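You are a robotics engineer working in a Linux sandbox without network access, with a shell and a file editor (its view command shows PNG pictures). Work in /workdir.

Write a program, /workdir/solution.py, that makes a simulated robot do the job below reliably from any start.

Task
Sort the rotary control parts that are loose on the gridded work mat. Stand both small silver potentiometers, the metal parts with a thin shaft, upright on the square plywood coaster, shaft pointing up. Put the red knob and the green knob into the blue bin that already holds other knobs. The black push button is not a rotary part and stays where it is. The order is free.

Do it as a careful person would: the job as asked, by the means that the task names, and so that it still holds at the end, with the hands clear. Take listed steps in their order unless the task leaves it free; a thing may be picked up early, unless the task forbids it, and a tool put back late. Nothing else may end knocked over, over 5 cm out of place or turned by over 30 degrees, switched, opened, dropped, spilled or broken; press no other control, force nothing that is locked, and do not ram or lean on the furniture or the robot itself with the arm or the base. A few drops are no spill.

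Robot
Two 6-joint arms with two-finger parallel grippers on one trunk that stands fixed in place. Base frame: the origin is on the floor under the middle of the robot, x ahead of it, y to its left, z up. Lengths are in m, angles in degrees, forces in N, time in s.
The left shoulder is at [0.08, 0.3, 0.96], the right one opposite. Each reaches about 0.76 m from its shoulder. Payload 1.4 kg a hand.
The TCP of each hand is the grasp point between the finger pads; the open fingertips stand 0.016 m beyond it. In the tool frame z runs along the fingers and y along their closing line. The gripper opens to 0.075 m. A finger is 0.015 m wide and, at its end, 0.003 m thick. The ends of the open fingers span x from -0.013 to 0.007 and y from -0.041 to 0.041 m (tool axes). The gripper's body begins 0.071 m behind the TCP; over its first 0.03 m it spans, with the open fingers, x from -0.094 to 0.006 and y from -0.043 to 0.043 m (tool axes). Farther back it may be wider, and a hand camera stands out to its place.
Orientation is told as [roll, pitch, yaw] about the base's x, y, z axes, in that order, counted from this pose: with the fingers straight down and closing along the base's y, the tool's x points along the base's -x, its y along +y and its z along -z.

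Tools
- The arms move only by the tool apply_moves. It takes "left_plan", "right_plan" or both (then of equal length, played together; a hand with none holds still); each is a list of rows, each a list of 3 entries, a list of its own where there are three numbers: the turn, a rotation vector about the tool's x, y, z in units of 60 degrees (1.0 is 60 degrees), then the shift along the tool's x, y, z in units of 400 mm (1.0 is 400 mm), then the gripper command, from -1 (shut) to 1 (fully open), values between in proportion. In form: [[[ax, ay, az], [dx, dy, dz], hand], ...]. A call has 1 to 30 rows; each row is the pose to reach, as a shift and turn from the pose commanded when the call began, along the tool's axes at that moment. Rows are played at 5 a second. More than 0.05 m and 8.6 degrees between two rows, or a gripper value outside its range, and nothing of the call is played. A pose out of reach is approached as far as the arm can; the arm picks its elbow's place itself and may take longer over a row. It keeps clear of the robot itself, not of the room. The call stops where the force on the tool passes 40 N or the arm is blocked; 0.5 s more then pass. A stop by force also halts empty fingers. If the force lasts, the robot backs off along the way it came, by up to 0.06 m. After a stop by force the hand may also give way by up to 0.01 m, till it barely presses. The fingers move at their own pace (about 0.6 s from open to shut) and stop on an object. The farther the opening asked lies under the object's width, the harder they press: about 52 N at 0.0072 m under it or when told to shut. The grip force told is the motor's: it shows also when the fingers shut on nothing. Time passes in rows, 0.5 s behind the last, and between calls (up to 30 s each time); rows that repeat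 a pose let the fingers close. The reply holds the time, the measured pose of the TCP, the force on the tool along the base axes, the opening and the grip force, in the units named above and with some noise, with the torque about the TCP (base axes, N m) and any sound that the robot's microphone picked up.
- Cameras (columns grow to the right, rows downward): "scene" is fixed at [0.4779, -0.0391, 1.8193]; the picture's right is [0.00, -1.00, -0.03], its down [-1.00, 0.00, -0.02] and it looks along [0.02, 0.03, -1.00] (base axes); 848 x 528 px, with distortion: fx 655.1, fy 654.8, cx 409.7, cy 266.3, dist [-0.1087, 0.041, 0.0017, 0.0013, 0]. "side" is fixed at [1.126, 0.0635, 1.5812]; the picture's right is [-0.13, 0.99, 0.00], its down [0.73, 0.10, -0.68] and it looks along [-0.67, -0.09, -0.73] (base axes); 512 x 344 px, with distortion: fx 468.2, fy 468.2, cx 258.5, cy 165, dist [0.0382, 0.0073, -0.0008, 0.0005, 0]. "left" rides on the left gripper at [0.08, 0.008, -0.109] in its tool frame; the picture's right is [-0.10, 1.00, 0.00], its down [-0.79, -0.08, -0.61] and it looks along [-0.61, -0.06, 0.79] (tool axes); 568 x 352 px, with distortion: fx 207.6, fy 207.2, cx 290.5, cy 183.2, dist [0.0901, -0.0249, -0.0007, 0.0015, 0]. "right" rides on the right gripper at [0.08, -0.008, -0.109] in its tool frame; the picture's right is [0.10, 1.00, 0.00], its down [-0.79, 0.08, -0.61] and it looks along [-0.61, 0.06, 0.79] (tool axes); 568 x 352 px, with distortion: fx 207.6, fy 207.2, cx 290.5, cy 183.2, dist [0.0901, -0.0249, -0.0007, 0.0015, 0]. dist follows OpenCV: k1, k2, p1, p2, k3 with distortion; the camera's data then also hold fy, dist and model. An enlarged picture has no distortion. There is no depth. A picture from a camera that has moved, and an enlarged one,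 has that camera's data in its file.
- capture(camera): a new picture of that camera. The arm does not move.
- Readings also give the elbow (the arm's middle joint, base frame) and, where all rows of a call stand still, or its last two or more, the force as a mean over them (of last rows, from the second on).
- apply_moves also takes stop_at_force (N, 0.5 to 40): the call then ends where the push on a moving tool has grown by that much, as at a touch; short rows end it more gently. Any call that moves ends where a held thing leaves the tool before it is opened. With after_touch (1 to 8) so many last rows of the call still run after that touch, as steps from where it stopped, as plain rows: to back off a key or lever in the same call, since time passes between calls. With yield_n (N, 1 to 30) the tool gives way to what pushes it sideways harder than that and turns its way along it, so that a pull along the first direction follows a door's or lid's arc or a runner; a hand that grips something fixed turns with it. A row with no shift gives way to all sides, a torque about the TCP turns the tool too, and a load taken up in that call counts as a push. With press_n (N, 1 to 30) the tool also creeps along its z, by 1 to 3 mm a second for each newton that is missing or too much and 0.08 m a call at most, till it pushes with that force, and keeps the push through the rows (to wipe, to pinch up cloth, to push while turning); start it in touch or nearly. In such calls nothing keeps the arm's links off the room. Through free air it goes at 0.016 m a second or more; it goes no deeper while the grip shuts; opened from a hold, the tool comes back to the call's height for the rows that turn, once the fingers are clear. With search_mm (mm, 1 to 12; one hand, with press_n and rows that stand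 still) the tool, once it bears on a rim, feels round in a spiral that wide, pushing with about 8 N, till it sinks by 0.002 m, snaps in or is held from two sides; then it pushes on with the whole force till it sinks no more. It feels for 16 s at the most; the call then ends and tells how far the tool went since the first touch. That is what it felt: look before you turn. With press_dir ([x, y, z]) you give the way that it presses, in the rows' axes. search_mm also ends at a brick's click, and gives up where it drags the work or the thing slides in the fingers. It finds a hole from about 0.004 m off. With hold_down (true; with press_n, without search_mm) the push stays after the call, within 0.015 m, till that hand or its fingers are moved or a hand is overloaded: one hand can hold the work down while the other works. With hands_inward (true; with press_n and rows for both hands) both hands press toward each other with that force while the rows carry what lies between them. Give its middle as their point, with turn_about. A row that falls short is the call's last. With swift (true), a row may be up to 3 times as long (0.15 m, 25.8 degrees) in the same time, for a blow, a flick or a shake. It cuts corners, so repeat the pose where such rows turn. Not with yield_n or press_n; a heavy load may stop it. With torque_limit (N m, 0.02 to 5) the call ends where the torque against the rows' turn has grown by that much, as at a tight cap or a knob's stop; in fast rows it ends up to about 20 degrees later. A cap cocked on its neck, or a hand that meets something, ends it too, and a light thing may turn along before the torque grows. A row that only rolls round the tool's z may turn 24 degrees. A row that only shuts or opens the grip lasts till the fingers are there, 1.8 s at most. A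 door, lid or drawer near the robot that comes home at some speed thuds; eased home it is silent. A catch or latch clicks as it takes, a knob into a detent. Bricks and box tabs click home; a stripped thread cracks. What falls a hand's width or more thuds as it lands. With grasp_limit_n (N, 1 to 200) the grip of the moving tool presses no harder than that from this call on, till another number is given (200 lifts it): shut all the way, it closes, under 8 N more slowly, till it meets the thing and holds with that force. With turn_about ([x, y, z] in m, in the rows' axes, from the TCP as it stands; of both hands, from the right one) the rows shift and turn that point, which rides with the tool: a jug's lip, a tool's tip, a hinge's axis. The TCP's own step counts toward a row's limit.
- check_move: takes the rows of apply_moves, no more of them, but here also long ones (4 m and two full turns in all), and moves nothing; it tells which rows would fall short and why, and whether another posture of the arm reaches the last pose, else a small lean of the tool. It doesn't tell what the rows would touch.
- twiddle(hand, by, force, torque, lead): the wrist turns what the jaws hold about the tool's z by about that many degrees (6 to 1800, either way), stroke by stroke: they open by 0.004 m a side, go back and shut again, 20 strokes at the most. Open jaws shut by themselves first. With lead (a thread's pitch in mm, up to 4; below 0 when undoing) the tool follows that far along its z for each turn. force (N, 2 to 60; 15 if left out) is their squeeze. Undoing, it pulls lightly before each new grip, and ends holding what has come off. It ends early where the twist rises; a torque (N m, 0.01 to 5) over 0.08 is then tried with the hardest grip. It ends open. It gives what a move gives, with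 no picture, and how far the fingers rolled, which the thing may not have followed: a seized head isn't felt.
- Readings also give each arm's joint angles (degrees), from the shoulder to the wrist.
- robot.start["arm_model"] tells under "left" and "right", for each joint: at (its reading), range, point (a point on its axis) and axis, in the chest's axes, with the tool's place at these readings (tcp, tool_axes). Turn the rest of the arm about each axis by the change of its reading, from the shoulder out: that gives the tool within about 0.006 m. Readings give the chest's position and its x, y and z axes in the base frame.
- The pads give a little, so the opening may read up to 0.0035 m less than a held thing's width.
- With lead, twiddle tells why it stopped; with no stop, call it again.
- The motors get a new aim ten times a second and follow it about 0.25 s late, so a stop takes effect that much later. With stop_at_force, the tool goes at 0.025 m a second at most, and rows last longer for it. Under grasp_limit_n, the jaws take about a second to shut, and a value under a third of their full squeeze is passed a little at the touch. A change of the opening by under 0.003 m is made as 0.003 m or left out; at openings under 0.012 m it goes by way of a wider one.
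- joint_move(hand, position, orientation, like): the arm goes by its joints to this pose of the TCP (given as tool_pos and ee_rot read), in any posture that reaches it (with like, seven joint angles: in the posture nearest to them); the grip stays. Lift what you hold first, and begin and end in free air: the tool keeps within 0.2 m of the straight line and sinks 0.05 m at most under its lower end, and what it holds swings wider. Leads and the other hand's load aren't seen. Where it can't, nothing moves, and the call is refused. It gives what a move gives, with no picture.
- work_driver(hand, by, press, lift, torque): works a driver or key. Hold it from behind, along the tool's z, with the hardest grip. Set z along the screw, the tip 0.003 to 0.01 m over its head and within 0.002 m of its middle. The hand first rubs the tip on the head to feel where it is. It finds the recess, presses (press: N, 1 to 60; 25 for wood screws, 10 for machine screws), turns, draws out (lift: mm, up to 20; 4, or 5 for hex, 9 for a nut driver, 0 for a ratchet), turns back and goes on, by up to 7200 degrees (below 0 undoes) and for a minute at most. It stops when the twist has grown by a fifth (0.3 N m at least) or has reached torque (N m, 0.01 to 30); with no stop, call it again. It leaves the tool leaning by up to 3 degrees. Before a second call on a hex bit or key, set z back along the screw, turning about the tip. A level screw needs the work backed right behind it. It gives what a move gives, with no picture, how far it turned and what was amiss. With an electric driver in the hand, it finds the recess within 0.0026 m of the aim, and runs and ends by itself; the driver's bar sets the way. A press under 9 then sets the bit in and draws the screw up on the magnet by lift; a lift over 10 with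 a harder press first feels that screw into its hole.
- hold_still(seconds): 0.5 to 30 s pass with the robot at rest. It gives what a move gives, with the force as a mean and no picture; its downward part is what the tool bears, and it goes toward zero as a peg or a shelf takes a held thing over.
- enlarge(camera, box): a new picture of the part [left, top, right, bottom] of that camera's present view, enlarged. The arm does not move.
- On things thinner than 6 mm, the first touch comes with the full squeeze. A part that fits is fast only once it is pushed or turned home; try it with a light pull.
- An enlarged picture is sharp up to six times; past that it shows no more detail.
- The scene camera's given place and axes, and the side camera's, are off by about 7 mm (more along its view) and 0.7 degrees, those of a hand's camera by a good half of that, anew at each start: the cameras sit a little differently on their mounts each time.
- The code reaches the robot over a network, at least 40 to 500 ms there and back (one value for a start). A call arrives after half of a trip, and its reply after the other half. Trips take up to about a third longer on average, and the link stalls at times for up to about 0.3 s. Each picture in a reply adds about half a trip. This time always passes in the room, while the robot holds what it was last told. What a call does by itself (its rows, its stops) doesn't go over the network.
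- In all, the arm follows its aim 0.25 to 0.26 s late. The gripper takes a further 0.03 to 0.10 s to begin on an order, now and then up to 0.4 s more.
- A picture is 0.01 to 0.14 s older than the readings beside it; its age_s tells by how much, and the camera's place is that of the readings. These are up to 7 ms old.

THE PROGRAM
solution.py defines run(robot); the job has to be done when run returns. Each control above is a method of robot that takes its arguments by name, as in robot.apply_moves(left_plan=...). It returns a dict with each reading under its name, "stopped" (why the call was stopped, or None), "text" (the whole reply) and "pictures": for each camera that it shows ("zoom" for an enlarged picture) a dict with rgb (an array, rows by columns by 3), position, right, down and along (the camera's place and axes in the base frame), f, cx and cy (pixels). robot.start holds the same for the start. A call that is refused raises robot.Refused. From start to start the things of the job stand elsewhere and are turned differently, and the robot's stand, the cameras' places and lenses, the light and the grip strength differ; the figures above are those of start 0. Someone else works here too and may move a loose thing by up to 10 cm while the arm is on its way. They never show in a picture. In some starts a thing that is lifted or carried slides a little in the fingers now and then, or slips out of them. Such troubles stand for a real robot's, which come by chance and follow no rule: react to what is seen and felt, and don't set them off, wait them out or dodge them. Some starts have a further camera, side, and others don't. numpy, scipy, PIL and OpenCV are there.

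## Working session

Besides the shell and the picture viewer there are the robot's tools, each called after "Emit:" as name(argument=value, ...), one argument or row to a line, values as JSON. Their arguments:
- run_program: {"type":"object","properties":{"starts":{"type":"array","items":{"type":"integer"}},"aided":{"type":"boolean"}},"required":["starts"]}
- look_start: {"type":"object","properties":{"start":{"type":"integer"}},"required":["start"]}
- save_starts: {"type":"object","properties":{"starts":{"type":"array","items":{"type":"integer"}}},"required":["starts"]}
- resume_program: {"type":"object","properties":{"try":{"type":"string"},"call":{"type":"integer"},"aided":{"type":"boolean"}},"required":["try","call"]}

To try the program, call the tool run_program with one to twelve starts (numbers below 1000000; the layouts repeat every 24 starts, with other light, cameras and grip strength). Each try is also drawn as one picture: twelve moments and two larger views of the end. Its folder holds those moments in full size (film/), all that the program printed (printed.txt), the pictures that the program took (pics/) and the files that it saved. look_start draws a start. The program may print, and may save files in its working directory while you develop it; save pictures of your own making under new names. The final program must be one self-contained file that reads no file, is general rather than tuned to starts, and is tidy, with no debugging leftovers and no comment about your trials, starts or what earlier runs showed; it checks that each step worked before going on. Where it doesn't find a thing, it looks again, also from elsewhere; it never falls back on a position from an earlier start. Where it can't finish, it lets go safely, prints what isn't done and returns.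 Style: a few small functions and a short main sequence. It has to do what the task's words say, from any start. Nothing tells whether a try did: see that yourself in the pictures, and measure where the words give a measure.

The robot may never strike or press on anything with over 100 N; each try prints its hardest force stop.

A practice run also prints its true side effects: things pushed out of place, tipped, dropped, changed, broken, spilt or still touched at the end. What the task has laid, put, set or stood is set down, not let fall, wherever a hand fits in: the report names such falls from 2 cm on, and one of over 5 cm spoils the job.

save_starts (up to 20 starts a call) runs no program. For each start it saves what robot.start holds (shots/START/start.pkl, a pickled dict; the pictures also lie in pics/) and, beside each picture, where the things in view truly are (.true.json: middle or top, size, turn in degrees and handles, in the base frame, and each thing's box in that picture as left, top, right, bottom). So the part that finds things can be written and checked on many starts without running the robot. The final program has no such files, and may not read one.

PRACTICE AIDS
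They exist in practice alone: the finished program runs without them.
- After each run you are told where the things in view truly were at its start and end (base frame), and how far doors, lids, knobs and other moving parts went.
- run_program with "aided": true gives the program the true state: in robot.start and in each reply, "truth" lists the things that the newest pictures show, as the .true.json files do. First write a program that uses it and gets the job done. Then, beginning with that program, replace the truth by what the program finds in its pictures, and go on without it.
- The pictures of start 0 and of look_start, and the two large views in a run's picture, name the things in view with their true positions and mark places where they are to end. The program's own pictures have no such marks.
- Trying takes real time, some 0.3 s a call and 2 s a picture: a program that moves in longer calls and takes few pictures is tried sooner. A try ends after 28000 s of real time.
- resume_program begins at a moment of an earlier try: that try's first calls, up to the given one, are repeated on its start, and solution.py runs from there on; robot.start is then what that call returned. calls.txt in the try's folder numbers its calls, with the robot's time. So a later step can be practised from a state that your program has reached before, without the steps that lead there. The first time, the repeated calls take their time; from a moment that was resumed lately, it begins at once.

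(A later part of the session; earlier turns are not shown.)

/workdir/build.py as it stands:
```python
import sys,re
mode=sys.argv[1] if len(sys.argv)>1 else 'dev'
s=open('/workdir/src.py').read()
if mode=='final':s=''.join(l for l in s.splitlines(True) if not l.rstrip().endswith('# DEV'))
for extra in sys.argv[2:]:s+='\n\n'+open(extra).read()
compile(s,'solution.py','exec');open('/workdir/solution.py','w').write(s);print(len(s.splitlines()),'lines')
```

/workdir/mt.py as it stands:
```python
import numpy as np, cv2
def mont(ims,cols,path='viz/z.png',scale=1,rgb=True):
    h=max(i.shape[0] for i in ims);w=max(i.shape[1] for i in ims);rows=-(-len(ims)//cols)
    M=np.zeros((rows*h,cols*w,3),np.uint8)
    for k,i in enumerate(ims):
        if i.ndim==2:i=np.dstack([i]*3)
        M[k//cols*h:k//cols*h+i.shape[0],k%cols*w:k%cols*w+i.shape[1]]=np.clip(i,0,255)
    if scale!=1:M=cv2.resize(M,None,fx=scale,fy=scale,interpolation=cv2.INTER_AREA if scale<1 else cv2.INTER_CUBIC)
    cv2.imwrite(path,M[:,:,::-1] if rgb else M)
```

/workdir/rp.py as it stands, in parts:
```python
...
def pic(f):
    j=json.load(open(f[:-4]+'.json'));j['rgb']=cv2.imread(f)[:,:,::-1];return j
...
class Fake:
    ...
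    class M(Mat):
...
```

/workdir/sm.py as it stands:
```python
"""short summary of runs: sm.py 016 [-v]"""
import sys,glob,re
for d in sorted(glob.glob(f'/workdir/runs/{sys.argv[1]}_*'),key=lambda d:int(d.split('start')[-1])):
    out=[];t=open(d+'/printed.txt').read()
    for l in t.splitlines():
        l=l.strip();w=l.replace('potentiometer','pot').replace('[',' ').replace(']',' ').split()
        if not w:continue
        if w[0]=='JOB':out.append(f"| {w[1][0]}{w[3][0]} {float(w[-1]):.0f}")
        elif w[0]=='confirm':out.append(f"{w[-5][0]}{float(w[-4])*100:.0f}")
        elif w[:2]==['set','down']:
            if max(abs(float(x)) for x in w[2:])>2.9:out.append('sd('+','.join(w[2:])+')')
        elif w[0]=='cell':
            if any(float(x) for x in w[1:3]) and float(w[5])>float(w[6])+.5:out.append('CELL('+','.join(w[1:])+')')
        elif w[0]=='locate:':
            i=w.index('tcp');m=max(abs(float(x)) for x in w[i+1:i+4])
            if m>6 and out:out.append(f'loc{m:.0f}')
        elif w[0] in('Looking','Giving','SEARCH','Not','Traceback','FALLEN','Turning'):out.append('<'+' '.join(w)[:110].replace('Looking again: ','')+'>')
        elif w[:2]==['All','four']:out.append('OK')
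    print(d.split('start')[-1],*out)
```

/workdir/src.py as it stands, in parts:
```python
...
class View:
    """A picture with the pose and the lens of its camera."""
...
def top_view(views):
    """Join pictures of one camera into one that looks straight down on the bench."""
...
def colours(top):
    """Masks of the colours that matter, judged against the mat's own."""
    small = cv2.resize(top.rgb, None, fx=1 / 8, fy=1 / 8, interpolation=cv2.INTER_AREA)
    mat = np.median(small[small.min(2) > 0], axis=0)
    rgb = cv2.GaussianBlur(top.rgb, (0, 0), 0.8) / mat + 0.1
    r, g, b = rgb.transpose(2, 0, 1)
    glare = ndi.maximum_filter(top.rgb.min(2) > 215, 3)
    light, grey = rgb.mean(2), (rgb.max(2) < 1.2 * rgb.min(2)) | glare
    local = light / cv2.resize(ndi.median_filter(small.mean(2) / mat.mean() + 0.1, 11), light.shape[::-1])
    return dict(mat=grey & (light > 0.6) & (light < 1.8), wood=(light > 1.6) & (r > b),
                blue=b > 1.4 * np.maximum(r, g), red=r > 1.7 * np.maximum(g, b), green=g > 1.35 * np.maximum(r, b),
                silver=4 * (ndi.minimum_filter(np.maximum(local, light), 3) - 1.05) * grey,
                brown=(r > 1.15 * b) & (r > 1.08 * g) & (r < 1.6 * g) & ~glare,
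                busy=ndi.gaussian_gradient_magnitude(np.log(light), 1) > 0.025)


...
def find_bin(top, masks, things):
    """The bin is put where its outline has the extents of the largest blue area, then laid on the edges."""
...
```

```bash
cd /workdir && sed -i 's/blue=b > 1.4 \* np.maximum(r, g)/blue=b > 1.22 * np.maximum(r, g)/' src.py && python t23.py | tail -4 && cat > t24.py <<'E'
from rp import *
from mt import mont
ims=[]
for f in ['shots/23/pics/000_scene.png',glob.glob('runs/*start144/pics/000_scene.png')[0]]:
    top=top_view([View(pic(f))]);M=colours(top);b=list(find_bin(top,M,{}))
    ims.append(top.rgb.copy()); im=top.rgb*0.5; im[M['blue']]=(0,0,255); ims.append(im)
mont(ims,2,scale=0.45,rgb=True)
E
python t24.py
```

```text
outside max [(1.06, 62), (1.06, 69), (1.06, 128), (1.06, 141), (1.06, 145), (1.06, 243), (1.06, 246), (1.06, 258), (1.1, 23), (1.12, 251)]
fail [(23, False, 1.8, 0.35)]
resid [(2.6, 57), (2.6, 67), (2.8, 8), (2.9, 10), (3.5, 246), (3.8, 144)]
fit [(0.35, 23), (0.42, 144), (0.43, 35), (0.43, 50), (0.44, 4), (0.44, 129)]
   bin [ 0.7017 -0.2663  0.813 ] 0.7 1.8 0.35
   bin [ 0.6822 -0.1963  0.813 ] -1.2 3.8 0.42
```

View /workdir/viz/z.png

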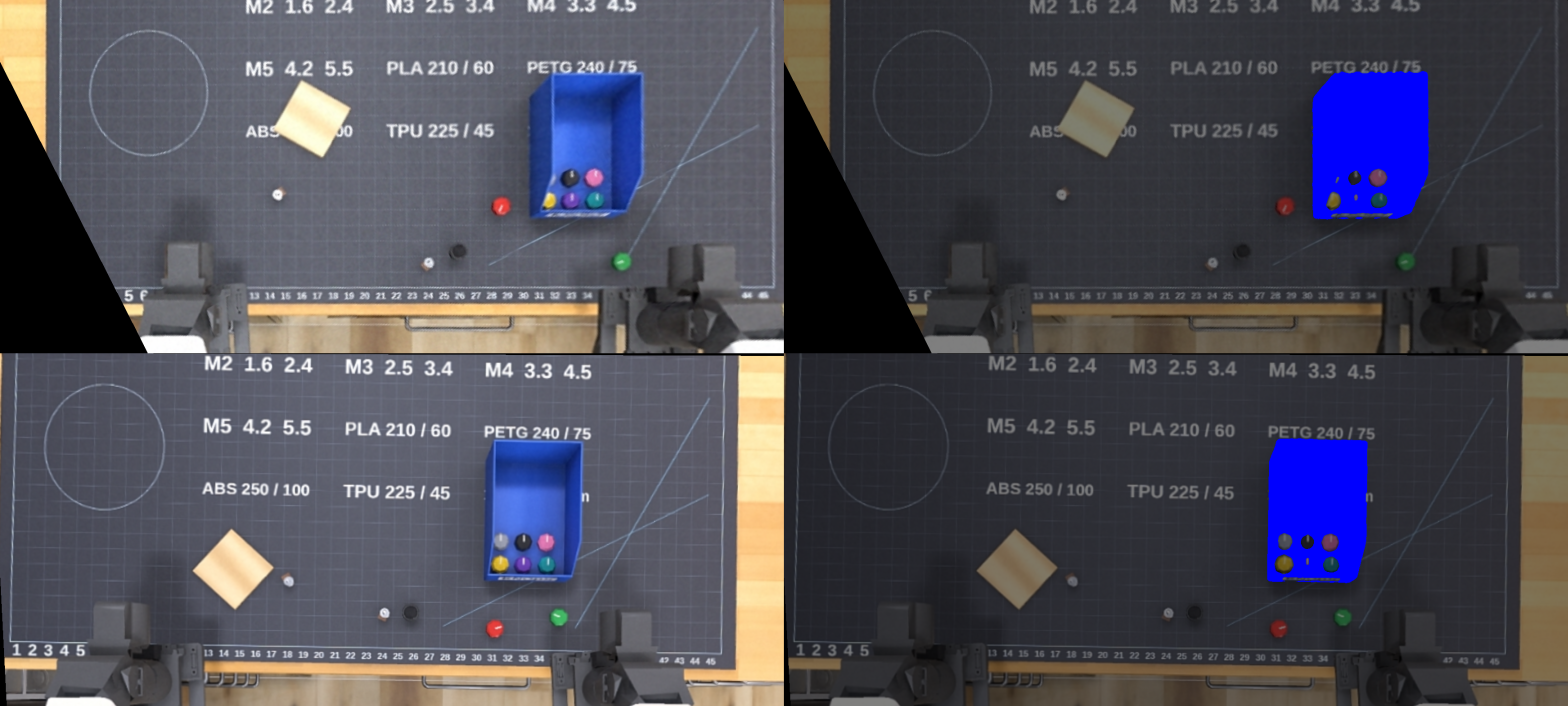

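```bash
cd /workdir && cp src.py old/src_v4.py && python build.py dev
```

```text
1060 lines
```

Emit:
run_program(
  starts=[289,290,293,297,298,299,302,303,304,307,309,311],
)

```text
start 289: the program ran to its end; ended at 374 s after 137 calls; force stops 0; side effects: none; picture: runs/024_start289/film.png
truly, at the start (base frame, m): potentiometer middle [0.543, 0.178, 0.824], turned -95.0 degrees; plywood coaster middle [0.719, 0.246, 0.815], turned -117.0 degrees; potentiometer middle [0.593, 0.245, 0.824], turned -131.0 degrees; molded knob middle [0.527, -0.096, 0.819], turned -19.0 degrees; bin for knobs top [0.705, -0.186, 0.816], turned -90.0 degrees; molded knob middle [0.618, -0.088, 0.819], turned 143.0 degrees; molded knob middle [0.634, -0.22, 0.822], turned -94.0 degrees; molded knob middle [0.634, -0.182, 0.822], turned -87.0 degrees; molded knob middle [0.634, -0.145, 0.822], turned -94.0 degrees; molded knob middle [0.67, -0.218, 0.822], turned -91.0 degrees; molded knob middle [0.67, -0.182, 0.822], turned -88.0 degrees; molded knob middle [0.67, -0.145, 0.822], turned -90.0 degrees; bin for knobs middle [0.705, -0.186, 0.858], turned -90.0 degrees; arcade button middle [0.555, -0.006, 0.823], turned -90.0 degrees; middle cabinet first drawer middle [0.697, 0.35, 0.595], slid to 0.0 (shut 0.0, open 0.383); wide cabinet first drawer middle [0.684, -0.26, 0.543], slid to 0.0 (shut 0.0, open 0.317)
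truly, at the end (base frame, m): potentiometer middle [0.708, 0.275, 0.829], turned -99.0 degrees; plywood coaster middle [0.719, 0.246, 0.815], turned -116.0 degrees; potentiometer middle [0.692, 0.237, 0.829], turned -122.0 degrees; molded knob middle [0.7, -0.188, 0.822], turned -43.0 degrees; bin for knobs top [0.705, -0.186, 0.816], turned -90.0 degrees; molded knob middle [0.742, -0.187, 0.822], turned 179.0 degrees; molded knob middle [0.634, -0.22, 0.822], turned -94.0 degrees; molded knob middle [0.634, -0.182, 0.822], turned -87.0 degrees; molded knob middle [0.67, -0.218, 0.822], turned -91.0 degrees; molded knob middle [0.634, -0.145, 0.822], turned -94.0 degrees; molded knob middle [0.67, -0.182, 0.822], turned -88.0 degrees
truly, parts that move: middle cabinet first drawer slides from 0 (shut) to 383 (open) mm: 0 at the start, 0 to 0 on the way, 0 at the end; wide cabinet first drawer slides from 0 (shut) to 317 (open) mm: 0 at the start, 0 to 0 on the way, 0 at the end; middle cabinet second drawer slides from 0 (shut) to 383 (open) mm: 0 at the start, 0 to 0 on the way, 0 at the end

start 290: the program ran to its end; ended at 460 s after 164 calls; force stops 0; side effects: none; picture: runs/024_start290/film.png
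truly, at the start (base frame, m): potentiometer middle [0.675, 0.165, 0.824], turned -97.0 degrees; plywood coaster middle [0.782, 0.207, 0.815], turned -27.0 degrees; potentiometer middle [0.557, 0.251, 0.824], turned 45.0 degrees; molded knob middle [0.569, -0.032, 0.819], turned -20.0 degrees; bin for knobs top [0.726, -0.08, 0.816], turned -90.0 degrees; molded knob middle [0.712, 0.085, 0.819], turned -106.0 degrees; arcade button middle [0.576, 0.1, 0.823], turned -90.0 degrees; molded knob middle [0.655, -0.114, 0.822], turned -94.0 degrees; molded knob middle [0.655, -0.076, 0.822], turned -87.0 degrees; molded knob middle [0.691, -0.112, 0.822], turned -91.0 degrees; molded knob middle [0.655, -0.039, 0.822], turned -94.0 degrees; molded knob middle [0.691, -0.076, 0.822], turned -88.0 degrees; molded knob middle [0.691, -0.039, 0.822], turned -90.0 degrees; bin for knobs middle [0.726, -0.08, 0.858], turned -90.0 degrees; gridded work mat middle [0.806, 0.165, 0.811], turned -90.0 degrees
truly, at the end (base frame, m): potentiometer middle [0.759, 0.231, 0.829], turned -96.0 degrees; plywood coaster middle [0.782, 0.207, 0.815], turned -26.0 degrees; potentiometer middle [0.744, 0.193, 0.829], turned 64.0 degrees; molded knob middle [0.717, -0.1, 0.822], turned -100.0 degrees; bin for knobs top [0.726, -0.08, 0.816], turned -90.0 degrees; molded knob middle [0.74, -0.057, 0.822], turned -82.0 degrees; arcade button middle [0.576, 0.1, 0.823], turned -90.0 degrees
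truly, parts that move: middle cabinet first drawer slides from 0 (shut) to 383 (open) mm: 0 at the start, 0 to 0 on the way, 0 at the end; wide cabinet first drawer slides from 0 (shut) to 317 (open) mm: 0 at the start, 0 to 0 on the way, 0 at the end

start 293: the program ran to its end; ended at 343 s after 148 calls; force stops 0; side effects: none; picture: runs/024_start293/film.png
truly, at the start (base frame, m): potentiometer middle [0.515, 0.306, 0.824], turned -144.0 degrees; plywood coaster middle [0.701, 0.267, 0.815], turned 143.0 degrees; potentiometer middle [0.56, 0.402, 0.824], turned -145.0 degrees; molded knob middle [0.555, 0.022, 0.819], turned -38.0 degrees; bin for knobs top [0.705, 0.043, 0.816], turned -90.0 degrees; molded knob middle [0.683, 0.138, 0.819], turned -104.0 degrees; molded knob middle [0.634, 0.009, 0.822], turned -94.0 degrees; molded knob middle [0.67, 0.011, 0.822], turned -91.0 degrees; molded knob middle [0.634, 0.047, 0.822], turned -87.0 degrees; molded knob middle [0.67, 0.047, 0.822], turned -88.0 degrees
truly, at the end (base frame, m): potentiometer middle [0.713, 0.269, 0.829], turned -147.0 degrees; plywood coaster middle [0.701, 0.267, 0.815], turned 143.0 degrees; potentiometer middle [0.672, 0.264, 0.829], turned -164.0 degrees; molded knob middle [0.712, 0.023, 0.822], turned -33.0 degrees; bin for knobs top [0.705, 0.043, 0.816], turned -90.0 degrees; molded knob middle [0.698, 0.072, 0.822], turned -24.0 degrees; arcade button middle [0.555, 0.223, 0.823], turned -90.0 degrees
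truly, parts that move: wide cabinet first drawer slides from 0 (shut) to 317 (open) mm: 0 at the start, 0 to 0 on the way, 0 at the end; middle cabinet second drawer slides from 0 (shut) to 383 (open) mm: 0 at the start, 0 to 0 on the way, 0 at the end

start 297: the program ran to its end; ended at 347 s after 138 calls; force stops 0; side effects: molded knob was let fall 2 cm into its place; picture: runs/024_start297/film.png
truly, at the start (base frame, m): potentiometer middle [0.727, 0.233, 0.824], turned -68.0 degrees; plywood coaster middle [0.684, 0.357, 0.815], turned 74.0 degrees; potentiometer middle [0.598, 0.4, 0.824], turned -20.0 degrees; molded knob middle [0.666, -0.084, 0.819], turned 61.0 degrees; bin for knobs top [0.755, 0.012, 0.816], turned -90.0 degrees; molded knob middle [0.621, 0.122, 0.819], turned 53.0 degrees; arcade button middle [0.605, 0.192, 0.823], turned -90.0 degrees; molded knob middle [0.684, 0.053, 0.822], turned -94.0 degrees; molded knob middle [0.684, -0.022, 0.822], turned -94.0 degrees; molded knob middle [0.684, 0.016, 0.822], turned -87.0 degrees; molded knob middle [0.72, 0.053, 0.822], turned -90.0 degrees; molded knob middle [0.72, -0.02, 0.822], turned -91.0 degrees; molded knob middle [0.72, 0.016, 0.822], turned -88.0 degrees; gridded work mat middle [0.835, 0.257, 0.811], turned -90.0 degrees
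truly, at the end (base frame, m): potentiometer middle [0.696, 0.363, 0.829], turned -52.0 degrees; plywood coaster middle [0.684, 0.357, 0.815], turned 74.0 degrees; potentiometer middle [0.656, 0.343, 0.829], turned -21.0 degrees; molded knob middle [0.702, -0.003, 0.83], turned 29.0 degrees; bin for knobs top [0.755, 0.012, 0.816], turned -90.0 degrees; molded knob middle [0.703, 0.035, 0.83], turned 41.0 degrees; arcade button middle [0.605, 0.192, 0.823], turned -90.0 degrees
truly, parts that move: wide cabinet first drawer slides from 0 (shut) to 317 (open) mm: 0 at the start, 0 to 0 on the way, 0 at the end; middle cabinet first drawer slides from 0 (shut) to 383 (open) mm: 0 at the start, 0 to 0 on the way, 0 at the end; middle cabinet second drawer slides from 0 (shut) to 383 (open) mm: 0 at the start, 0 to 0 on the way, 0 at the end

start 298: the program ran to its end; ended at 405 s after 159 calls; force stops 0; side effects: none; picture: runs/024_start298/film.png
truly, at the start (base frame, m): potentiometer middle [0.572, 0.167, 0.824], turned -170.0 degrees; plywood coaster middle [0.724, 0.352, 0.815], turned 113.0 degrees; potentiometer middle [0.521, 0.381, 0.824], turned -122.0 degrees; molded knob middle [0.559, -0.071, 0.819], turned 150.0 degrees; bin for knobs top [0.705, -0.053, 0.816], turned -90.0 degrees; molded knob middle [0.692, 0.052, 0.819], turned -10.0 degrees; arcade button middle [0.555, 0.127, 0.823], turned -90.0 degrees; molded knob middle [0.634, -0.087, 0.822], turned -94.0 degrees; molded knob middle [0.634, -0.049, 0.822], turned -87.0 degrees; molded knob middle [0.67, -0.085, 0.822], turned -91.0 degrees; molded knob middle [0.67, -0.049, 0.822], turned -88.0 degrees; molded knob middle [0.634, -0.012, 0.822], turned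 -94.0 degrees; molded knob middle [0.67, -0.012, 0.822], turned -90.0 degrees; bin for knobs middle [0.705, -0.053, 0.858], turned -90.0 degrees; gridded work mat middle [0.785, 0.192, 0.811], turned -90.0 degrees; middle cabinet first drawer middle [0.697, 0.4, 0.595], slid to 0.0 (shut 0.0, open 0.383)
truly, at the end (base frame, m): potentiometer middle [0.735, 0.347, 0.829], turned -154.0 degrees; plywood coaster middle [0.724, 0.352, 0.815], turned 113.0 degrees; potentiometer middle [0.695, 0.362, 0.829], turned -127.0 degrees; molded knob middle [0.714, -0.031, 0.822], turned 151.0 degrees; bin for knobs top [0.705, -0.053, 0.816], turned -90.0 degrees; molded knob middle [0.701, -0.075, 0.822], turned -11.0 degrees; arcade button middle [0.555, 0.127, 0.823], turned -90.0 degrees
truly, parts that move: middle cabinet first drawer slides from 0 (shut) to 383 (open) mm: 0 at the start, 0 to 0 on the way, 0 at the end; wide cabinet first drawer slides from 0 (shut) to 317 (open) mm: 0 at the start, 0 to 0 on the way, 0 at the end

start 299: the program ran to its end; ended at 342 s after 144 calls; force stops 0; side effects: none; picture: runs/024_start299/film.png
truly, at the start (base frame, m): potentiometer middle [0.59, -0.051, 0.824], turned -41.0 degrees; plywood coaster middle [0.705, 0.043, 0.815], turned -79.0 degrees; potentiometer middle [0.527, 0.029, 0.824], turned -33.0 degrees; molded knob middle [0.545, -0.344, 0.819], turned 111.0 degrees; bin for knobs top [0.705, -0.253, 0.816], turned -90.0 degrees; molded knob middle [0.561, -0.146, 0.819], turned 126.0 degrees; molded knob middle [0.634, -0.287, 0.822], turned -94.0 degrees; molded knob middle [0.634, -0.249, 0.822], turned -87.0 degrees; molded knob middle [0.634, -0.212, 0.822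], turned -94.0 degrees; molded knob middle [0.67, -0.285, 0.822], turned -91.0 degrees; arcade button middle [0.555, -0.073, 0.823], turned -90.0 degrees; molded knob middle [0.67, -0.249, 0.822], turned -88.0 degrees; molded knob middle [0.67, -0.212, 0.822], turned -90.0 degrees; bin for knobs middle [0.705, -0.253, 0.858], turned -90.0 degrees; middle cabinet first drawer middle [0.697, 0.45, 0.595], slid to 0.0 (shut 0.0, open 0.383)
truly, at the end (base frame, m): potentiometer middle [0.712, 0.047, 0.829], turned -1.0 degrees; plywood coaster middle [0.705, 0.043, 0.815], turned -79.0 degrees; potentiometer middle [0.68, 0.061, 0.829], turned -27.0 degrees; molded knob middle [0.711, -0.247, 0.822], turned 117.0 degrees; bin for knobs top [0.705, -0.253, 0.816], turned -90.0 degrees; molded knob middle [0.738, -0.254, 0.822], turned 108.0 degrees; molded knob middle [0.634, -0.287, 0.822], turned -94.0 degrees; molded knob middle [0.634, -0.249, 0.822], turned -87.0 degrees; molded knob middle [0.634, -0.212, 0.822], turned -94.0 degrees; molded knob middle [0.67, -0.285, 0.822], turned -91.0 degrees; molded knob middle [0.67, -0.249, 0.822], turned -88.0 degrees; arcade button middle [0.555, -0.073, 0.823], turned -90.0 degrees; molded knob middle [0.67, -0.212, 0.822], turned -90.0 degrees; bin for knobs middle [0.705, -0.253, 0.858], turned -90.0 degrees
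truly, parts that move: middle cabinet first drawer slides from 0 (shut) to 383 (open) mm: 0 at the start, 0 to 0 on the way, 0 at the end; wide cabinet first drawer slides from 0 (shut) to 317 (open) mm: 0 at the start, 0 to 0 on the way, 0 at the end

start 302: the program ran to its end; ended at 377 s after 145 calls; force stops 0; side effects: none; picture: runs/024_start302/film.png
truly, at the start (base frame, m): potentiometer middle [0.623, 0.137, 0.824], turned -57.0 degrees; plywood coaster middle [0.731, 0.131, 0.815], turned -74.0 degrees; potentiometer middle [0.584, 0.105, 0.824], turned 179.0 degrees; molded knob middle [0.581, -0.184, 0.819], turned -117.0 degrees; bin for knobs top [0.755, -0.268, 0.816], turned -90.0 degrees; molded knob middle [0.615, -0.3, 0.819], turned -16.0 degrees; molded knob middle [0.684, -0.302, 0.822], turned -94.0 degrees; molded knob middle [0.684, -0.264, 0.822], turned -87.0 degrees; molded knob middle [0.684, -0.227, 0.822], turned -94.0 degrees; arcade button middle [0.605, -0.088, 0.823], turned -90.0 degrees; molded knob middle [0.72, -0.3, 0.822], turned -91.0 degrees; molded knob middle [0.72, -0.264, 0.822], turned -88.0 degrees; molded knob middle [0.72, -0.227, 0.822], turned -90.0 degrees; bin for knobs middle [0.755, -0.268, 0.858], turned -90.0 degrees
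truly, at the end (base frame, m): potentiometer middle [0.705, 0.144, 0.829], turned -49.0 degrees; plywood coaster middle [0.731, 0.131, 0.815], turned -74.0 degrees; potentiometer middle [0.739, 0.135, 0.829], turned -175.0 degrees; molded knob middle [0.765, -0.259, 0.822], turned -116.0 degrees; bin for knobs top [0.755, -0.268, 0.816], turned -90.0 degrees; molded knob middle [0.75, -0.291, 0.822], turned -13.0 degrees; molded knob middle [0.684, -0.302, 0.822], turned -94.0 degrees; molded knob middle [0.684, -0.264, 0.822], turned -87.0 degrees; molded knob middle [0.684, -0.227, 0.822], turned -94.0 degrees; arcade button middle [0.605, -0.088, 0.823], turned -90.0 degrees; molded knob middle [0.72, -0.3, 0.822], turned -91.0 degrees; molded knob middle [0.72, -0.264, 0.822], turned -88.0 degrees
truly, parts that move: middle cabinet first drawer slides from 0 (shut) to 383 (open) mm: 0 at the start, 0 to 0 on the way, 0 at the end; wide cabinet first drawer slides from 0 (shut) to 317 (open) mm: 0 at the start, 0 to 0 on the way, 0 at the end

start 303: the program ran to its end; ended at 362 s after 155 calls; force stops 0; side effects: none; picture: runs/024_start303/film.png
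truly, at the start (base frame, m): potentiometer middle [0.619, 0.178, 0.824], turned 156.0 degrees; plywood coaster middle [0.708, 0.171, 0.815], turned 8.0 degrees; potentiometer middle [0.558, 0.37, 0.824], turned 6.0 degrees; molded knob middle [0.648, 0.064, 0.819], turned 123.0 degrees; bin for knobs top [0.705, -0.047, 0.816], turned -90.0 degrees; molded knob middle [0.544, -0.073, 0.819], turned -25.0 degrees; arcade button middle [0.555, 0.133, 0.823], turned -90.0 degrees; molded knob middle [0.634, -0.081, 0.822], turned -94.0 degrees; molded knob middle [0.634, -0.043, 0.822], turned -87.0 degrees; molded knob middle [0.67, -0.079, 0.822], turned -91.0 degrees; molded knob middle [0.67, -0.043, 0.822], turned -88.0 degrees; molded knob middle [0.634, -0.006, 0.822], turned -94.0 degrees; molded knob middle [0.67, -0.006, 0.822], turned -90.0 degrees; gridded work mat middle [0.785, 0.198, 0.811], turned -90.0 degrees; bin for knobs middle [0.705, -0.047, 0.858], turned -90.0 degrees; middle cabinet first drawer middle [0.697, 0.35, 0.595], slid to 0.0 (shut 0.0, open 0.383)
truly, at the end (base frame, m): potentiometer middle [0.693, 0.144, 0.829], turned 173.0 degrees; plywood coaster middle [0.708, 0.171, 0.815], turned 8.0 degrees; potentiometer middle [0.684, 0.187, 0.829], turned -13.0 degrees; molded knob middle [0.702, -0.038, 0.822], turned 92.0 degrees; bin for knobs top [0.705, -0.047, 0.816], turned -90.0 degrees; molded knob middle [0.652, -0.046, 0.834], turned -38.0 degrees; arcade button middle [0.555, 0.133, 0.823], turned -90.0 degrees
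truly, parts that move: middle cabinet first drawer slides from 0 (shut) to 383 (open) mm: 0 at the start, 0 to 0 on the way, 0 at the end; wide cabinet first drawer slides from 0 (shut) to 317 (open) mm: 0 at the start, 0 to 0 on the way, 0 at the end

start 304: the program ran to its end; ended at 342 s after 145 calls; force stops 0; side effects: none; picture: runs/024_start304/film.png
truly, at the start (base frame, m): potentiometer middle [0.536, 0.066, 0.824], turned -48.0 degrees; plywood coaster middle [0.68, 0.068, 0.815], turned -118.0 degrees; potentiometer middle [0.552, 0.215, 0.824], turned -20.0 degrees; molded knob middle [0.534, -0.127, 0.819], turned 15.0 degrees; bin for knobs top [0.695, -0.18, 0.816], turned -90.0 degrees; molded knob middle [0.662, -0.065, 0.819], turned 50.0 degrees; molded knob middle [0.624, -0.214, 0.822], turned -94.0 degrees; molded knob middle [0.624, -0.176, 0.822], turned -87.0 degrees; molded knob middle [0.66, -0.212, 0.822], turned -91.0 degrees; molded knob middle [0.624, -0.139, 0.822], turned -94.0 degrees; molded knob middle [0.66, -0.176, 0.822], turned -88.0 degrees; molded knob middle [0.66, -0.139, 0.822], turned -90.0 degrees; bin for knobs middle [0.695, -0.18, 0.858], turned -90.0 degrees; arcade button middle [0.545, 0.0, 0.823], turned -90.0 degrees; gridded work mat middle [0.775, 0.065, 0.811], turned -90.0 degrees
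truly, at the end (base frame, m): potentiometer middle [0.67, 0.099, 0.829], turned -50.0 degrees; plywood coaster middle [0.68, 0.068, 0.815], turned -118.0 degrees; potentiometer middle [0.654, 0.06, 0.829], turned -37.0 degrees; molded knob middle [0.689, -0.179, 0.822], turned -3.0 degrees; bin for knobs top [0.695, -0.18, 0.816], turned -90.0 degrees; molded knob middle [0.73, -0.18, 0.822], turned 65.0 degrees; molded knob middle [0.624, -0.214, 0.822], turned -94.0 degrees; molded knob middle [0.624, -0.176, 0.822], turned -87.0 degrees; molded knob middle [0.66, -0.212, 0.822], turned -91.0 degrees; molded knob middle [0.624, -0.139, 0.822], turned -94.0 degrees; molded knob middle [0.66, -0.176, 0.822], turned -88.0 degrees; molded knob middle [0.66, -0.139, 0.822], turned -90.0 degrees
truly, parts that move: wide cabinet first drawer slides from 0 (shut) to 317 (open) mm: 0 at the start, 0 to 0 on the way, 0 at the end

start 307: the program ran to its end; ended at 346 s after 146 calls; force stops 0; side effects: none; picture: runs/024_start307/film.png
truly, at the start (base frame, m): potentiometer middle [0.668, 0.199, 0.824], turned -72.0 degrees; plywood coaster middle [0.744, 0.365, 0.815], turned -53.0 degrees; potentiometer middle [0.582, 0.399, 0.824], turned 143.0 degrees; molded knob middle [0.535, -0.042, 0.819], turned -133.0 degrees; bin for knobs top [0.705, 0.011, 0.816], turned -90.0 degrees; molded knob middle [0.711, 0.138, 0.819], turned -129.0 degrees; arcade button middle [0.555, 0.191, 0.823], turned -90.0 degrees; molded knob middle [0.634, 0.052, 0.822], turned -94.0 degrees; molded knob middle [0.634, -0.023, 0.822], turned -94.0 degrees; molded knob middle [0.67, 0.052, 0.822], turned -90.0 degrees; molded knob middle [0.634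, 0.015, 0.822], turned -87.0 degrees; gridded work mat middle [0.785, 0.256, 0.811], turned -90.0 degrees; molded knob middle [0.67, -0.021, 0.822], turned -91.0 degrees; molded knob middle [0.67, 0.015, 0.822], turned -88.0 degrees; middle cabinet first drawer middle [0.697, 0.4, 0.595], slid to 0.0 (shut 0.0, open 0.383); bin for knobs middle [0.705, 0.011, 0.858], turned -90.0 degrees
truly, at the end (base frame, m): potentiometer middle [0.738, 0.336, 0.829], turned -53.0 degrees; plywood coaster middle [0.744, 0.365, 0.815], turned -54.0 degrees; potentiometer middle [0.72, 0.373, 0.829], turned 134.0 degrees; molded knob middle [0.652, 0.01, 0.834], turned -111.0 degrees; bin for knobs top [0.705, 0.011, 0.816], turned -90.0 degrees; molded knob middle [0.706, -0.007, 0.822], turned -116.0 degrees; arcade button middle [0.555, 0.191, 0.823], turned -90.0 degrees
truly, parts that move: middle cabinet first drawer slides from 0 (shut) to 383 (open) mm: 0 at the start, 0 to 0 on the way, 0 at the end; wide cabinet first drawer slides from 0 (shut) to 317 (open) mm: 0 at the start, 0 to 0 on the way, 0 at the end

start 309: the program ran to its end; ended at 394 s after 177 calls; force stops 0; side effects: none; picture: runs/024_start309/film.png
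truly, at the start (base frame, m): potentiometer middle [0.697, 0.135, 0.824], turned 135.0 degrees; plywood coaster middle [0.722, 0.241, 0.815], turned -67.0 degrees; potentiometer middle [0.688, 0.339, 0.824], turned 100.0 degrees; molded knob middle [0.589, -0.153, 0.819], turned -85.0 degrees; bin for knobs top [0.705, -0.056, 0.816], turned -90.0 degrees; molded knob middle [0.649, 0.07, 0.819], turned -32.0 degrees; arcade button middle [0.555, 0.124, 0.823], turned -90.0 degrees; molded knob middle [0.634, -0.09, 0.822], turned -94.0 degrees; molded knob middle [0.634, -0.052, 0.822], turned -87.0 degrees; molded knob middle [0.67, -0.088, 0.822], turned -91.0 degrees; molded knob middle [0.67, -0.052, 0.822], turned -88.0 degrees; molded knob middle [0.634, -0.015, 0.822], turned -94.0 degrees; molded knob middle [0.67, -0.015, 0.822], turned -90.0 degrees; bin for knobs middle [0.705, -0.056, 0.858], turned -90.0 degrees; gridded work mat middle [0.785, 0.189, 0.811], turned -90.0 degrees; middle cabinet first drawer middle [0.697, 0.4, 0.595], slid to 0.0 (shut 0.0, open 0.383)
truly, at the end (base frame, m): potentiometer middle [0.733, 0.248, 0.829], turned 141.0 degrees; plywood coaster middle [0.722, 0.241, 0.815], turned -67.0 degrees; potentiometer middle [0.696, 0.253, 0.829], turned 88.0 degrees; molded knob middle [0.714, -0.032, 0.822], turned -87.0 degrees; bin for knobs top [0.705, -0.056, 0.816], turned -90.0 degrees; molded knob middle [0.707, -0.065, 0.822], turned -73.0 degrees; arcade button middle [0.555, 0.124, 0.823], turned -90.0 degrees
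truly, parts that move: middle cabinet first drawer slides from 0 (shut) to 383 (open) mm: 0 at the start, 0 to 0 on the way, 0 at the end; wide cabinet first drawer slides from 0 (shut) to 317 (open) mm: 0 at the start, 0 to 0 on the way, 0 at the end; middle cabinet second drawer slides from 0 (shut) to 383 (open) mm: 0 at the start, 0 to 0 on the way, 0 at the end

start 311: the program ran to its end; ended at 322 s after 140 calls; force stops 0; side effects: none; picture: runs/024_start311/film.png
truly, at the start (base frame, m): potentiometer middle [0.539, -0.032, 0.824], turned -134.0 degrees; plywood coaster middle [0.766, 0.151, 0.815], turned -120.0 degrees; potentiometer middle [0.646, 0.205, 0.824], turned 38.0 degrees; molded knob middle [0.54, -0.332, 0.819], turned 16.0 degrees; bin for knobs top [0.705, -0.256, 0.816], turned -90.0 degrees; molded knob middle [0.627, -0.145, 0.819], turned 61.0 degrees; molded knob middle [0.634, -0.29, 0.822], turned -94.0 degrees; molded knob middle [0.634, -0.252, 0.822], turned -87.0 degrees; molded knob middle [0.634, -0.215, 0.822], turned -94.0 degrees; molded knob middle [0.67, -0.288, 0.822], turned -91.0 degrees; arcade button middle [0.555, -0.076, 0.823], turned -90.0 degrees; molded knob middle [0.67, -0.252, 0.822], turned -88.0 degrees; bin for knobs middle [0.705, -0.256, 0.858], turned -90.0 degrees; middle cabinet first drawer middle [0.697, 0.4, 0.595], slid to 0.0 (shut 0.0, open 0.383)
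truly, at the end (base frame, m): potentiometer middle [0.749, 0.183, 0.829], turned -116.0 degrees; plywood coaster middle [0.766, 0.151, 0.815], turned -120.0 degrees; potentiometer middle [0.74, 0.144, 0.829], turned 32.0 degrees; molded knob middle [0.704, -0.252, 0.822], turned 22.0 degrees; bin for knobs top [0.705, -0.256, 0.816], turned -90.0 degrees; molded knob middle [0.741, -0.256, 0.822], turned 69.0 degrees; molded knob middle [0.634, -0.29, 0.822], turned -94.0 degrees; molded knob middle [0.634, -0.252, 0.822], turned -87.0 degrees; molded knob middle [0.634, -0.215, 0.822], turned -94.0 degrees; molded knob middle [0.67, -0.288, 0.822], turned -91.0 degrees; molded knob middle [0.67, -0.252, 0.822], turned -88.0 degrees; arcade button middle [0.555, -0.076, 0.823], turned -90.0 degrees; bin for knobs middle [0.705, -0.256, 0.858], turned -90.0 degrees
truly, parts that move: middle cabinet first drawer slides from 0 (shut) to 383 (open) mm: 0 at the start, 0 to 0 on the way, 0 at the end; wide cabinet first drawer slides from 0 (shut) to 317 (open) mm: 0 at the start, 0 to 0 on the way, 0 at the end
```

```bash
cd /workdir; python sm.py 024; grep -h "JOB\|Looking\|set down\|confirm\|All four\|Not in\|cost" runs/024_start297/printed.txt | grep -v route | cut -c1-200 | tail -40; grep -h "JOB\|Looking\|set down\|confirm\|All four\|Not in" runs/024_start309/printed.txt | cut -c1-200
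```

```text
289 CELL(0.,0.0249,0.,7,2.52,0.39,0.39) loc9 | lp 2 p35 c53 | lp 3 p33 c56 | rk 5 k50 b53 sd(-2.7,1.8,-3.7) | rk 10 k61 b50 OK
290 | lp 6 p1 <the second pot is not where it should be.> | lp 6 p31 c63 | lp 6 p29 c56 sd(2.7,-0.4,3.) | rk 19 k48 b51 | lk 15 k52 | rk 8 k60 b40 OK
293 | lp 1 p6 <the second pot is not where it should be.> | lp 1 p33 c54 | lp 1 p29 c53 | lk 16 k58 b39 | lk 19 k57 b49 OK
297 | lp 1 p37 c64 | lp 2 p34 c69 | lk 32 k61 b43 | rk 34 k51 b42 OK
298 | lp 1 p27 c62 | lp 3 p27 loc7 c67 | rk 16 k55 b43 | lk 23 loc6 k57 | rk 15 k57 b46 OK
299 | lp 2 p34 c58 | rk 4 k1 <the green knob is not where it should be.> | rk 4 k51 b54 | rk 3 k56 b45 | lp 4 p27 c62 OK
302 | lp 2 p2 <the second pot is not where it should be.> | lp 2 p30 c55 | lp 4 p27 c52 | rk 12 k62 b45 | rk 8 k46 b42 OK
303 | lp 2 p36 c56 | lp 3 p33 c60 | rk 26 k55 b41 | lk 14 k57 | rk 8 k49 b33 sd(-0.6,-0.5,-3.6) OK
304 | lp 2 p34 loc8 c57 | lp 2 p5 <the second pot is not where it should be.> | lp 2 p36 loc7 c55 | rk 4 k51 b54 | rk 5 k63 b54 sd(3.3,0.2,2.3) OK
307 | lp 2 p7 <the first pot is not where it should be.> | lp 2 p32 c59 sd(3.3,2.5,1.7) | lp 3 p29 c65 | lk 26 k52 b48 sd(-0.,-0.,-3.3) | lk 9 k57 b35 OK
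309 | lp 2 p35 c56 | lp 3 p37 c56 sd(3.8,2.5,1.2) | rk 16 k46 b34 | lk 18 k58 | rk 13 k55 loc6 b50 sd(3.2,0.7,-1.3) OK
311 | rk 4 k55 b52 | rk 4 k63 b43 | lp 6 p25 loc7 c61 | lp 4 p30 c59 OK
      left first potentiometer cost 0.8761 0.8991 (-6, 50) (6, 50) [0.0029 0.0096 0.005 ]
      right first potentiometer cost inf inf (-60, 0) (-60, 0) [-0.0373 -0.0201  0.005 ]
      left second potentiometer cost 0.3055 0.885 (6, 38) (0, 38) [-0.0249 -0.0134  0.005 ]
      right second potentiometer cost inf inf (-60, 0) (-60, 0) [-0.0373 -0.0201  0.005 ]
      left red knob cost 0.7439 31.5733 (-6, 48) (0, 58) [-0.053  0.018  0.023]
      right red knob cost 9.194 32.2652 (36, 54) (0, 62) [-0.053 -0.018  0.029]
      left green knob cost inf inf (-60, 0) (-60, 0) [-0.001 -0.022  0.003]
      right green knob cost 3.1214 32.4252 (54, 52) (0, 62) [-0.053 -0.018  0.029]
JOB left second potentiometer [0.6001 0.3969 0.813 ] -> [0.6613 0.3403 0.818 ] 1.1905
    confirm second potentiometer 0.37 [ 0.3 -0.5  0. ]
    confirm coaster 0.64 [ 4.8 -1.5  0. ]
    set down [0.5 2.3 1.4]
      left first potentiometer cost 0.8762 1.0861 (-6, 50) (12, 50) [0.0124 0.0067 0.005 ]
      right first potentiometer cost inf inf (-60, 0) (-60, 0) [-0.023   0.0278  0.005 ]
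      left red knob cost 0.7475 31.3987 (-6, 48) (0, 58) [-0.053  0.018  0.023]
      right red knob cost 9.194 32.2411 (36, 54) (0, 62) [-0.053 -0.018  0.029]
      left green knob cost inf inf (-60, 0) (-60, 0) [-0.001 -0.022  0.003]
      right green knob cost 3.1471 32.4011 (60, 52) (0, 62) [-0.053 -0.018  0.029]
JOB left first potentiometer [0.7292 0.2298 0.813 ] -> [0.6984 0.3605 0.818 ] 1.9623
    confirm first potentiometer 0.34 [1.5 0.3 0. ]
    confirm coaster 0.69 [ 0.8 -0.3  0. ]
    set down [ 0.7 -0.7  1.3]
      left red knob cost 0.7471 31.151 (-6, 48) (0, 58) [-0.053  0.018  0.023]
      right red knob cost 9.1464 32.3133 (36, 54) (0, 62) [-0.053 -0.018  0.029]
      left green knob cost inf inf (-60, 0) (-60, 0) [-0.001 -0.022  0.003]
      right green knob cost 3.1473 32.4733 (60, 52) (0, 62) [-0.053 -0.018  0.029]
JOB left red knob [0.6228 0.1195 0.813 ] -> [0.7035 0.0273 0.836 ] 31.8981
    confirm red knob 0.61 [0.4 0.3 0. ]
    confirm bin 0.43 [3.1 0.2 0. ]
    set down [ 1.3 -0.1 -2.5]
      left green knob cost inf inf (-60, 0) (-60, 0) [-0.001 -0.022  0.003]
      right green knob cost 3.096 30.4176 (54, 52) (6, 60) [-0.053 -0.018  0.029]
JOB right green knob [ 0.6682 -0.0865  0.813 ] -> [ 0.7033 -0.0087  0.842 ] 33.5136
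    confirm green knob 0.51 [-1.2  0.1  0. ]
    confirm bin 0.42 [2.4 0.4 0. ]
    set down [0.5 1.3 1.2]
All four parts are in their places.
JOB left second potentiometer [0.6974 0.336  0.813 ] -> [0.7055 0.2494 0.818 ] 1.8289
    confirm second potentiometer 0.35 [-0.6  0.6  0. ]
    confirm coaster 0.56 [ 5.4 -0.6  0. ]
    set down [-0.1  0.2 -1.1]
JOB left first potentiometer [0.7062 0.1326 0.813 ] -> [0.7408 0.2421 0.818 ] 2.7407
    confirm first potentiometer 0.37 [ 0.3 -0.1  0. ]
    confirm coaster 0.56 [ 4.5 -1.2  0. ]
    set down [3.8 2.5 1.2]
JOB right green knob [ 0.5997 -0.1545  0.813 ] -> [ 0.7236 -0.0359  0.823 ] 16.2835
    confirm green knob 0.46 [-0.9 -0.2  0. ]
    confirm bin 0.34 [2.6 0.  0. ]
    set down [ 1.  -1.8 -1.4]
JOB left red knob [0.6586 0.0681 0.813 ] -> [0.55  0.03  0.813] 18.3239
    confirm red knob 0.58 [-0.3 -0.3  0. ]
    set down [-0.1 -1.8 -0.9]
JOB right red knob [0.5496 0.0296 0.813 ] -> [ 0.7125 -0.0689  0.83  ] 13.2162
    confirm red knob 0.55 [-0.6 -0.3  0. ]
    confirm bin 0.5 [2.1 0.1 0. ]
    set down [ 3.2  0.7 -1.3]
All four parts are in their places.
```

View /workdir/runs/024_start297/film.png

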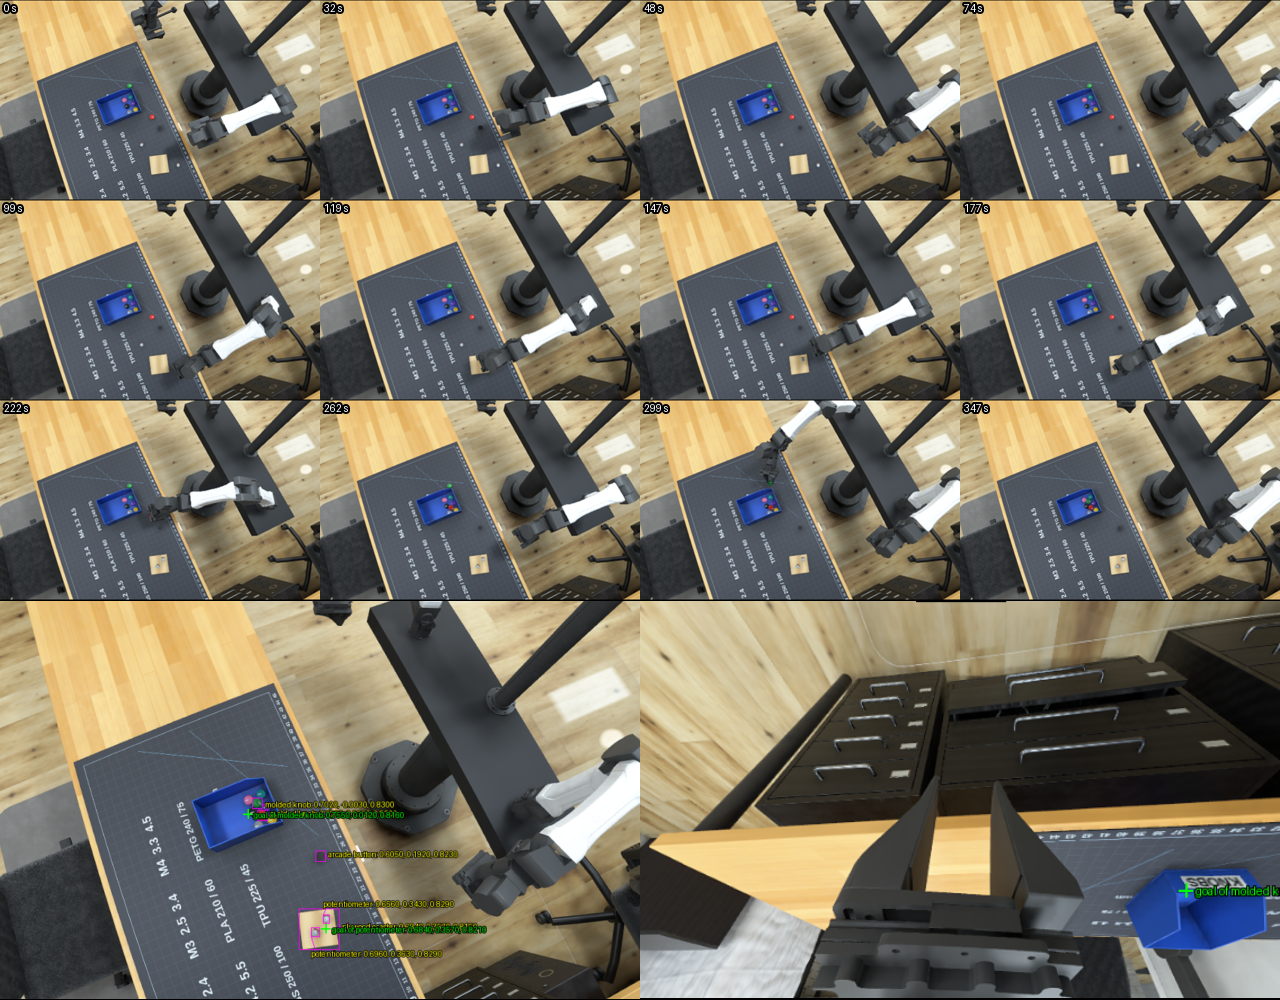

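```bash
cd /workdir; cat t7.py; grep -h "^JOB.*knob" runs/02[34]*/printed.txt | awk '{print $(NF-2),$(NF-1),$NF}' | sort | uniq | tr '\n' ';' | cut -c1-1500
```

```text
# offline planner test on true layouts
import src,pickle,time,sys
from src import *
L=pickle.load(open('layouts.pkl','rb'))
OUT=[];src.LOG=lambda *a:OUT.append(a)
class Rb:
    Refused=KeyError
    start=pickle.load(open('shots/0/start.pkl','rb'))
    def joint_move(s,**k):return s.start
def world(i):
    l=L[i];P=lambda p:np.r_[p,MAT]
    T={POTS[0]:Thing(POTS[0],'pot',P(l['pots'][0]),0),POTS[1]:Thing(POTS[1],'pot',P(l['pots'][1]),0),KNOBS[0]:Thing(KNOBS[0],'knob',P(l['knobs'][0]),0),KNOBS[1]:Thing(KNOBS[1],'knob',P(l['knobs'][1]),0),
       'bin':Thing('bin','bin',P(l['bin']),0),'coaster':Thing('coaster','coaster',P(l['co']),l['coyaw']),'button':Thing('button','button',P(l['btn']),0)}
    m=Mat.__new__(Mat);m.edges=np.array([l['bin']+[.08-.305,.245-.58],l['bin']+[.38,.82]])
    return T,m
def yt(rot):
    a=Rot.from_matrix(rot@DOWN).as_euler('ZYX',degrees=True);return int(round(a[0])),int(round(-a[1]))
if __name__=='__main__':
  for i in map(int,sys.argv[1:]) if sys.argv[1:] else range(24):
    T,m=world(i);arms=[Arm(Rb(),h) for h in('left','right')];t=time.time();out=[]
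    for _ in range(8):
        jobs=[j for n in unsorted(T) for j in jobs_for(T[n],T,arms,m) if np.isfinite(j.cost)]
        if not jobs:break
        j=min(jobs,key=lambda j:j.cost);h=HOLDS[j.thing.kind]
        p=j.spot.copy();dz=p[2]-MAT-BIN_FLOOR
        if j.target and j.target.kind=='bin':p[2]=MAT+BIN_FLOOR+(KNOB_HEIGHT if (p-T['bin'].pos)[0]<-.02 else 0)
        out.append(f"{j.arm.hand[0]}{j.thing.kind[0]}{'' if j.target else '>'} {j.cost:.0f} t{yt(j.pick[1])[1]}/{yt(j.place[1])[1]}"+(f" dz{dz*1e3:.0f} x{(p-T['bin'].pos)[0]*1e3:.0f} y{(p-T['bin'].pos)[1]*1e3:.0f}" if j.target and j.target.kind=='bin' else ''))
        T[j.thing.name]=j.thing._replace(pos=p)
    print(i,round(time.time()-t),' | '.join(out),'LEFT' if unsorted(T) else '',*unsorted(T),flush=True)
-0.03 0.813] 8.4195;-0.193 0.816] 10.1329;0. 0.813] 14.0582;0. 0.813] 15.0764;0.03 0.813] 18.3239;0.03 0.813] 20.4961;0.03 0.813] 22.9633;0.816 ] 2.4104;0.816 ] 3.0853;0.816 ] 3.5629;0.816 ] 5.0839;0.823 ] 15.5077;0.823 ] 16.2227;0.823 ] 16.2835;0.823 ] 16.3142;0.823 ] 3.5359;0.823 ] 3.6211;0.823 ] 3.7355;0.823 ] 3.7744;0.823 ] 3.7962;0.823 ] 3.8749;0.823 ] 3.9479;0.823 ] 4.3863;0.823 ] 4.4285;0.823 ] 4.4441;0.823 ] 4.479;0.823 ] 4.5546;0.823 ] 4.7001;0.823 ] 4.7121;0.823 ] 5.0415;0.823 ] 5.0768;0.823 ] 5.1374;0.823 ] 5.3753;0.823 ] 5.4583;0.823 ] 5.5208;0.823 ] 5.7373;0.823 ] 5.8602;0.83 ] 12.1262;0.83 ] 13.0112;0.83 ] 13.2162;0.83 ] 14.7304;0.83 ] 18.9002;0.83 ] 19.4476;0.83 ] 21.6163;0.83 ] 8.0387;0.83 ] 8.21;0.83 ] 8.3649;0.83 ] 8.8891;0.836 ] 26.1073;0.836 ] 26.1108;0.836 ] 31.8981;0.842 ] 33.5136;
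```

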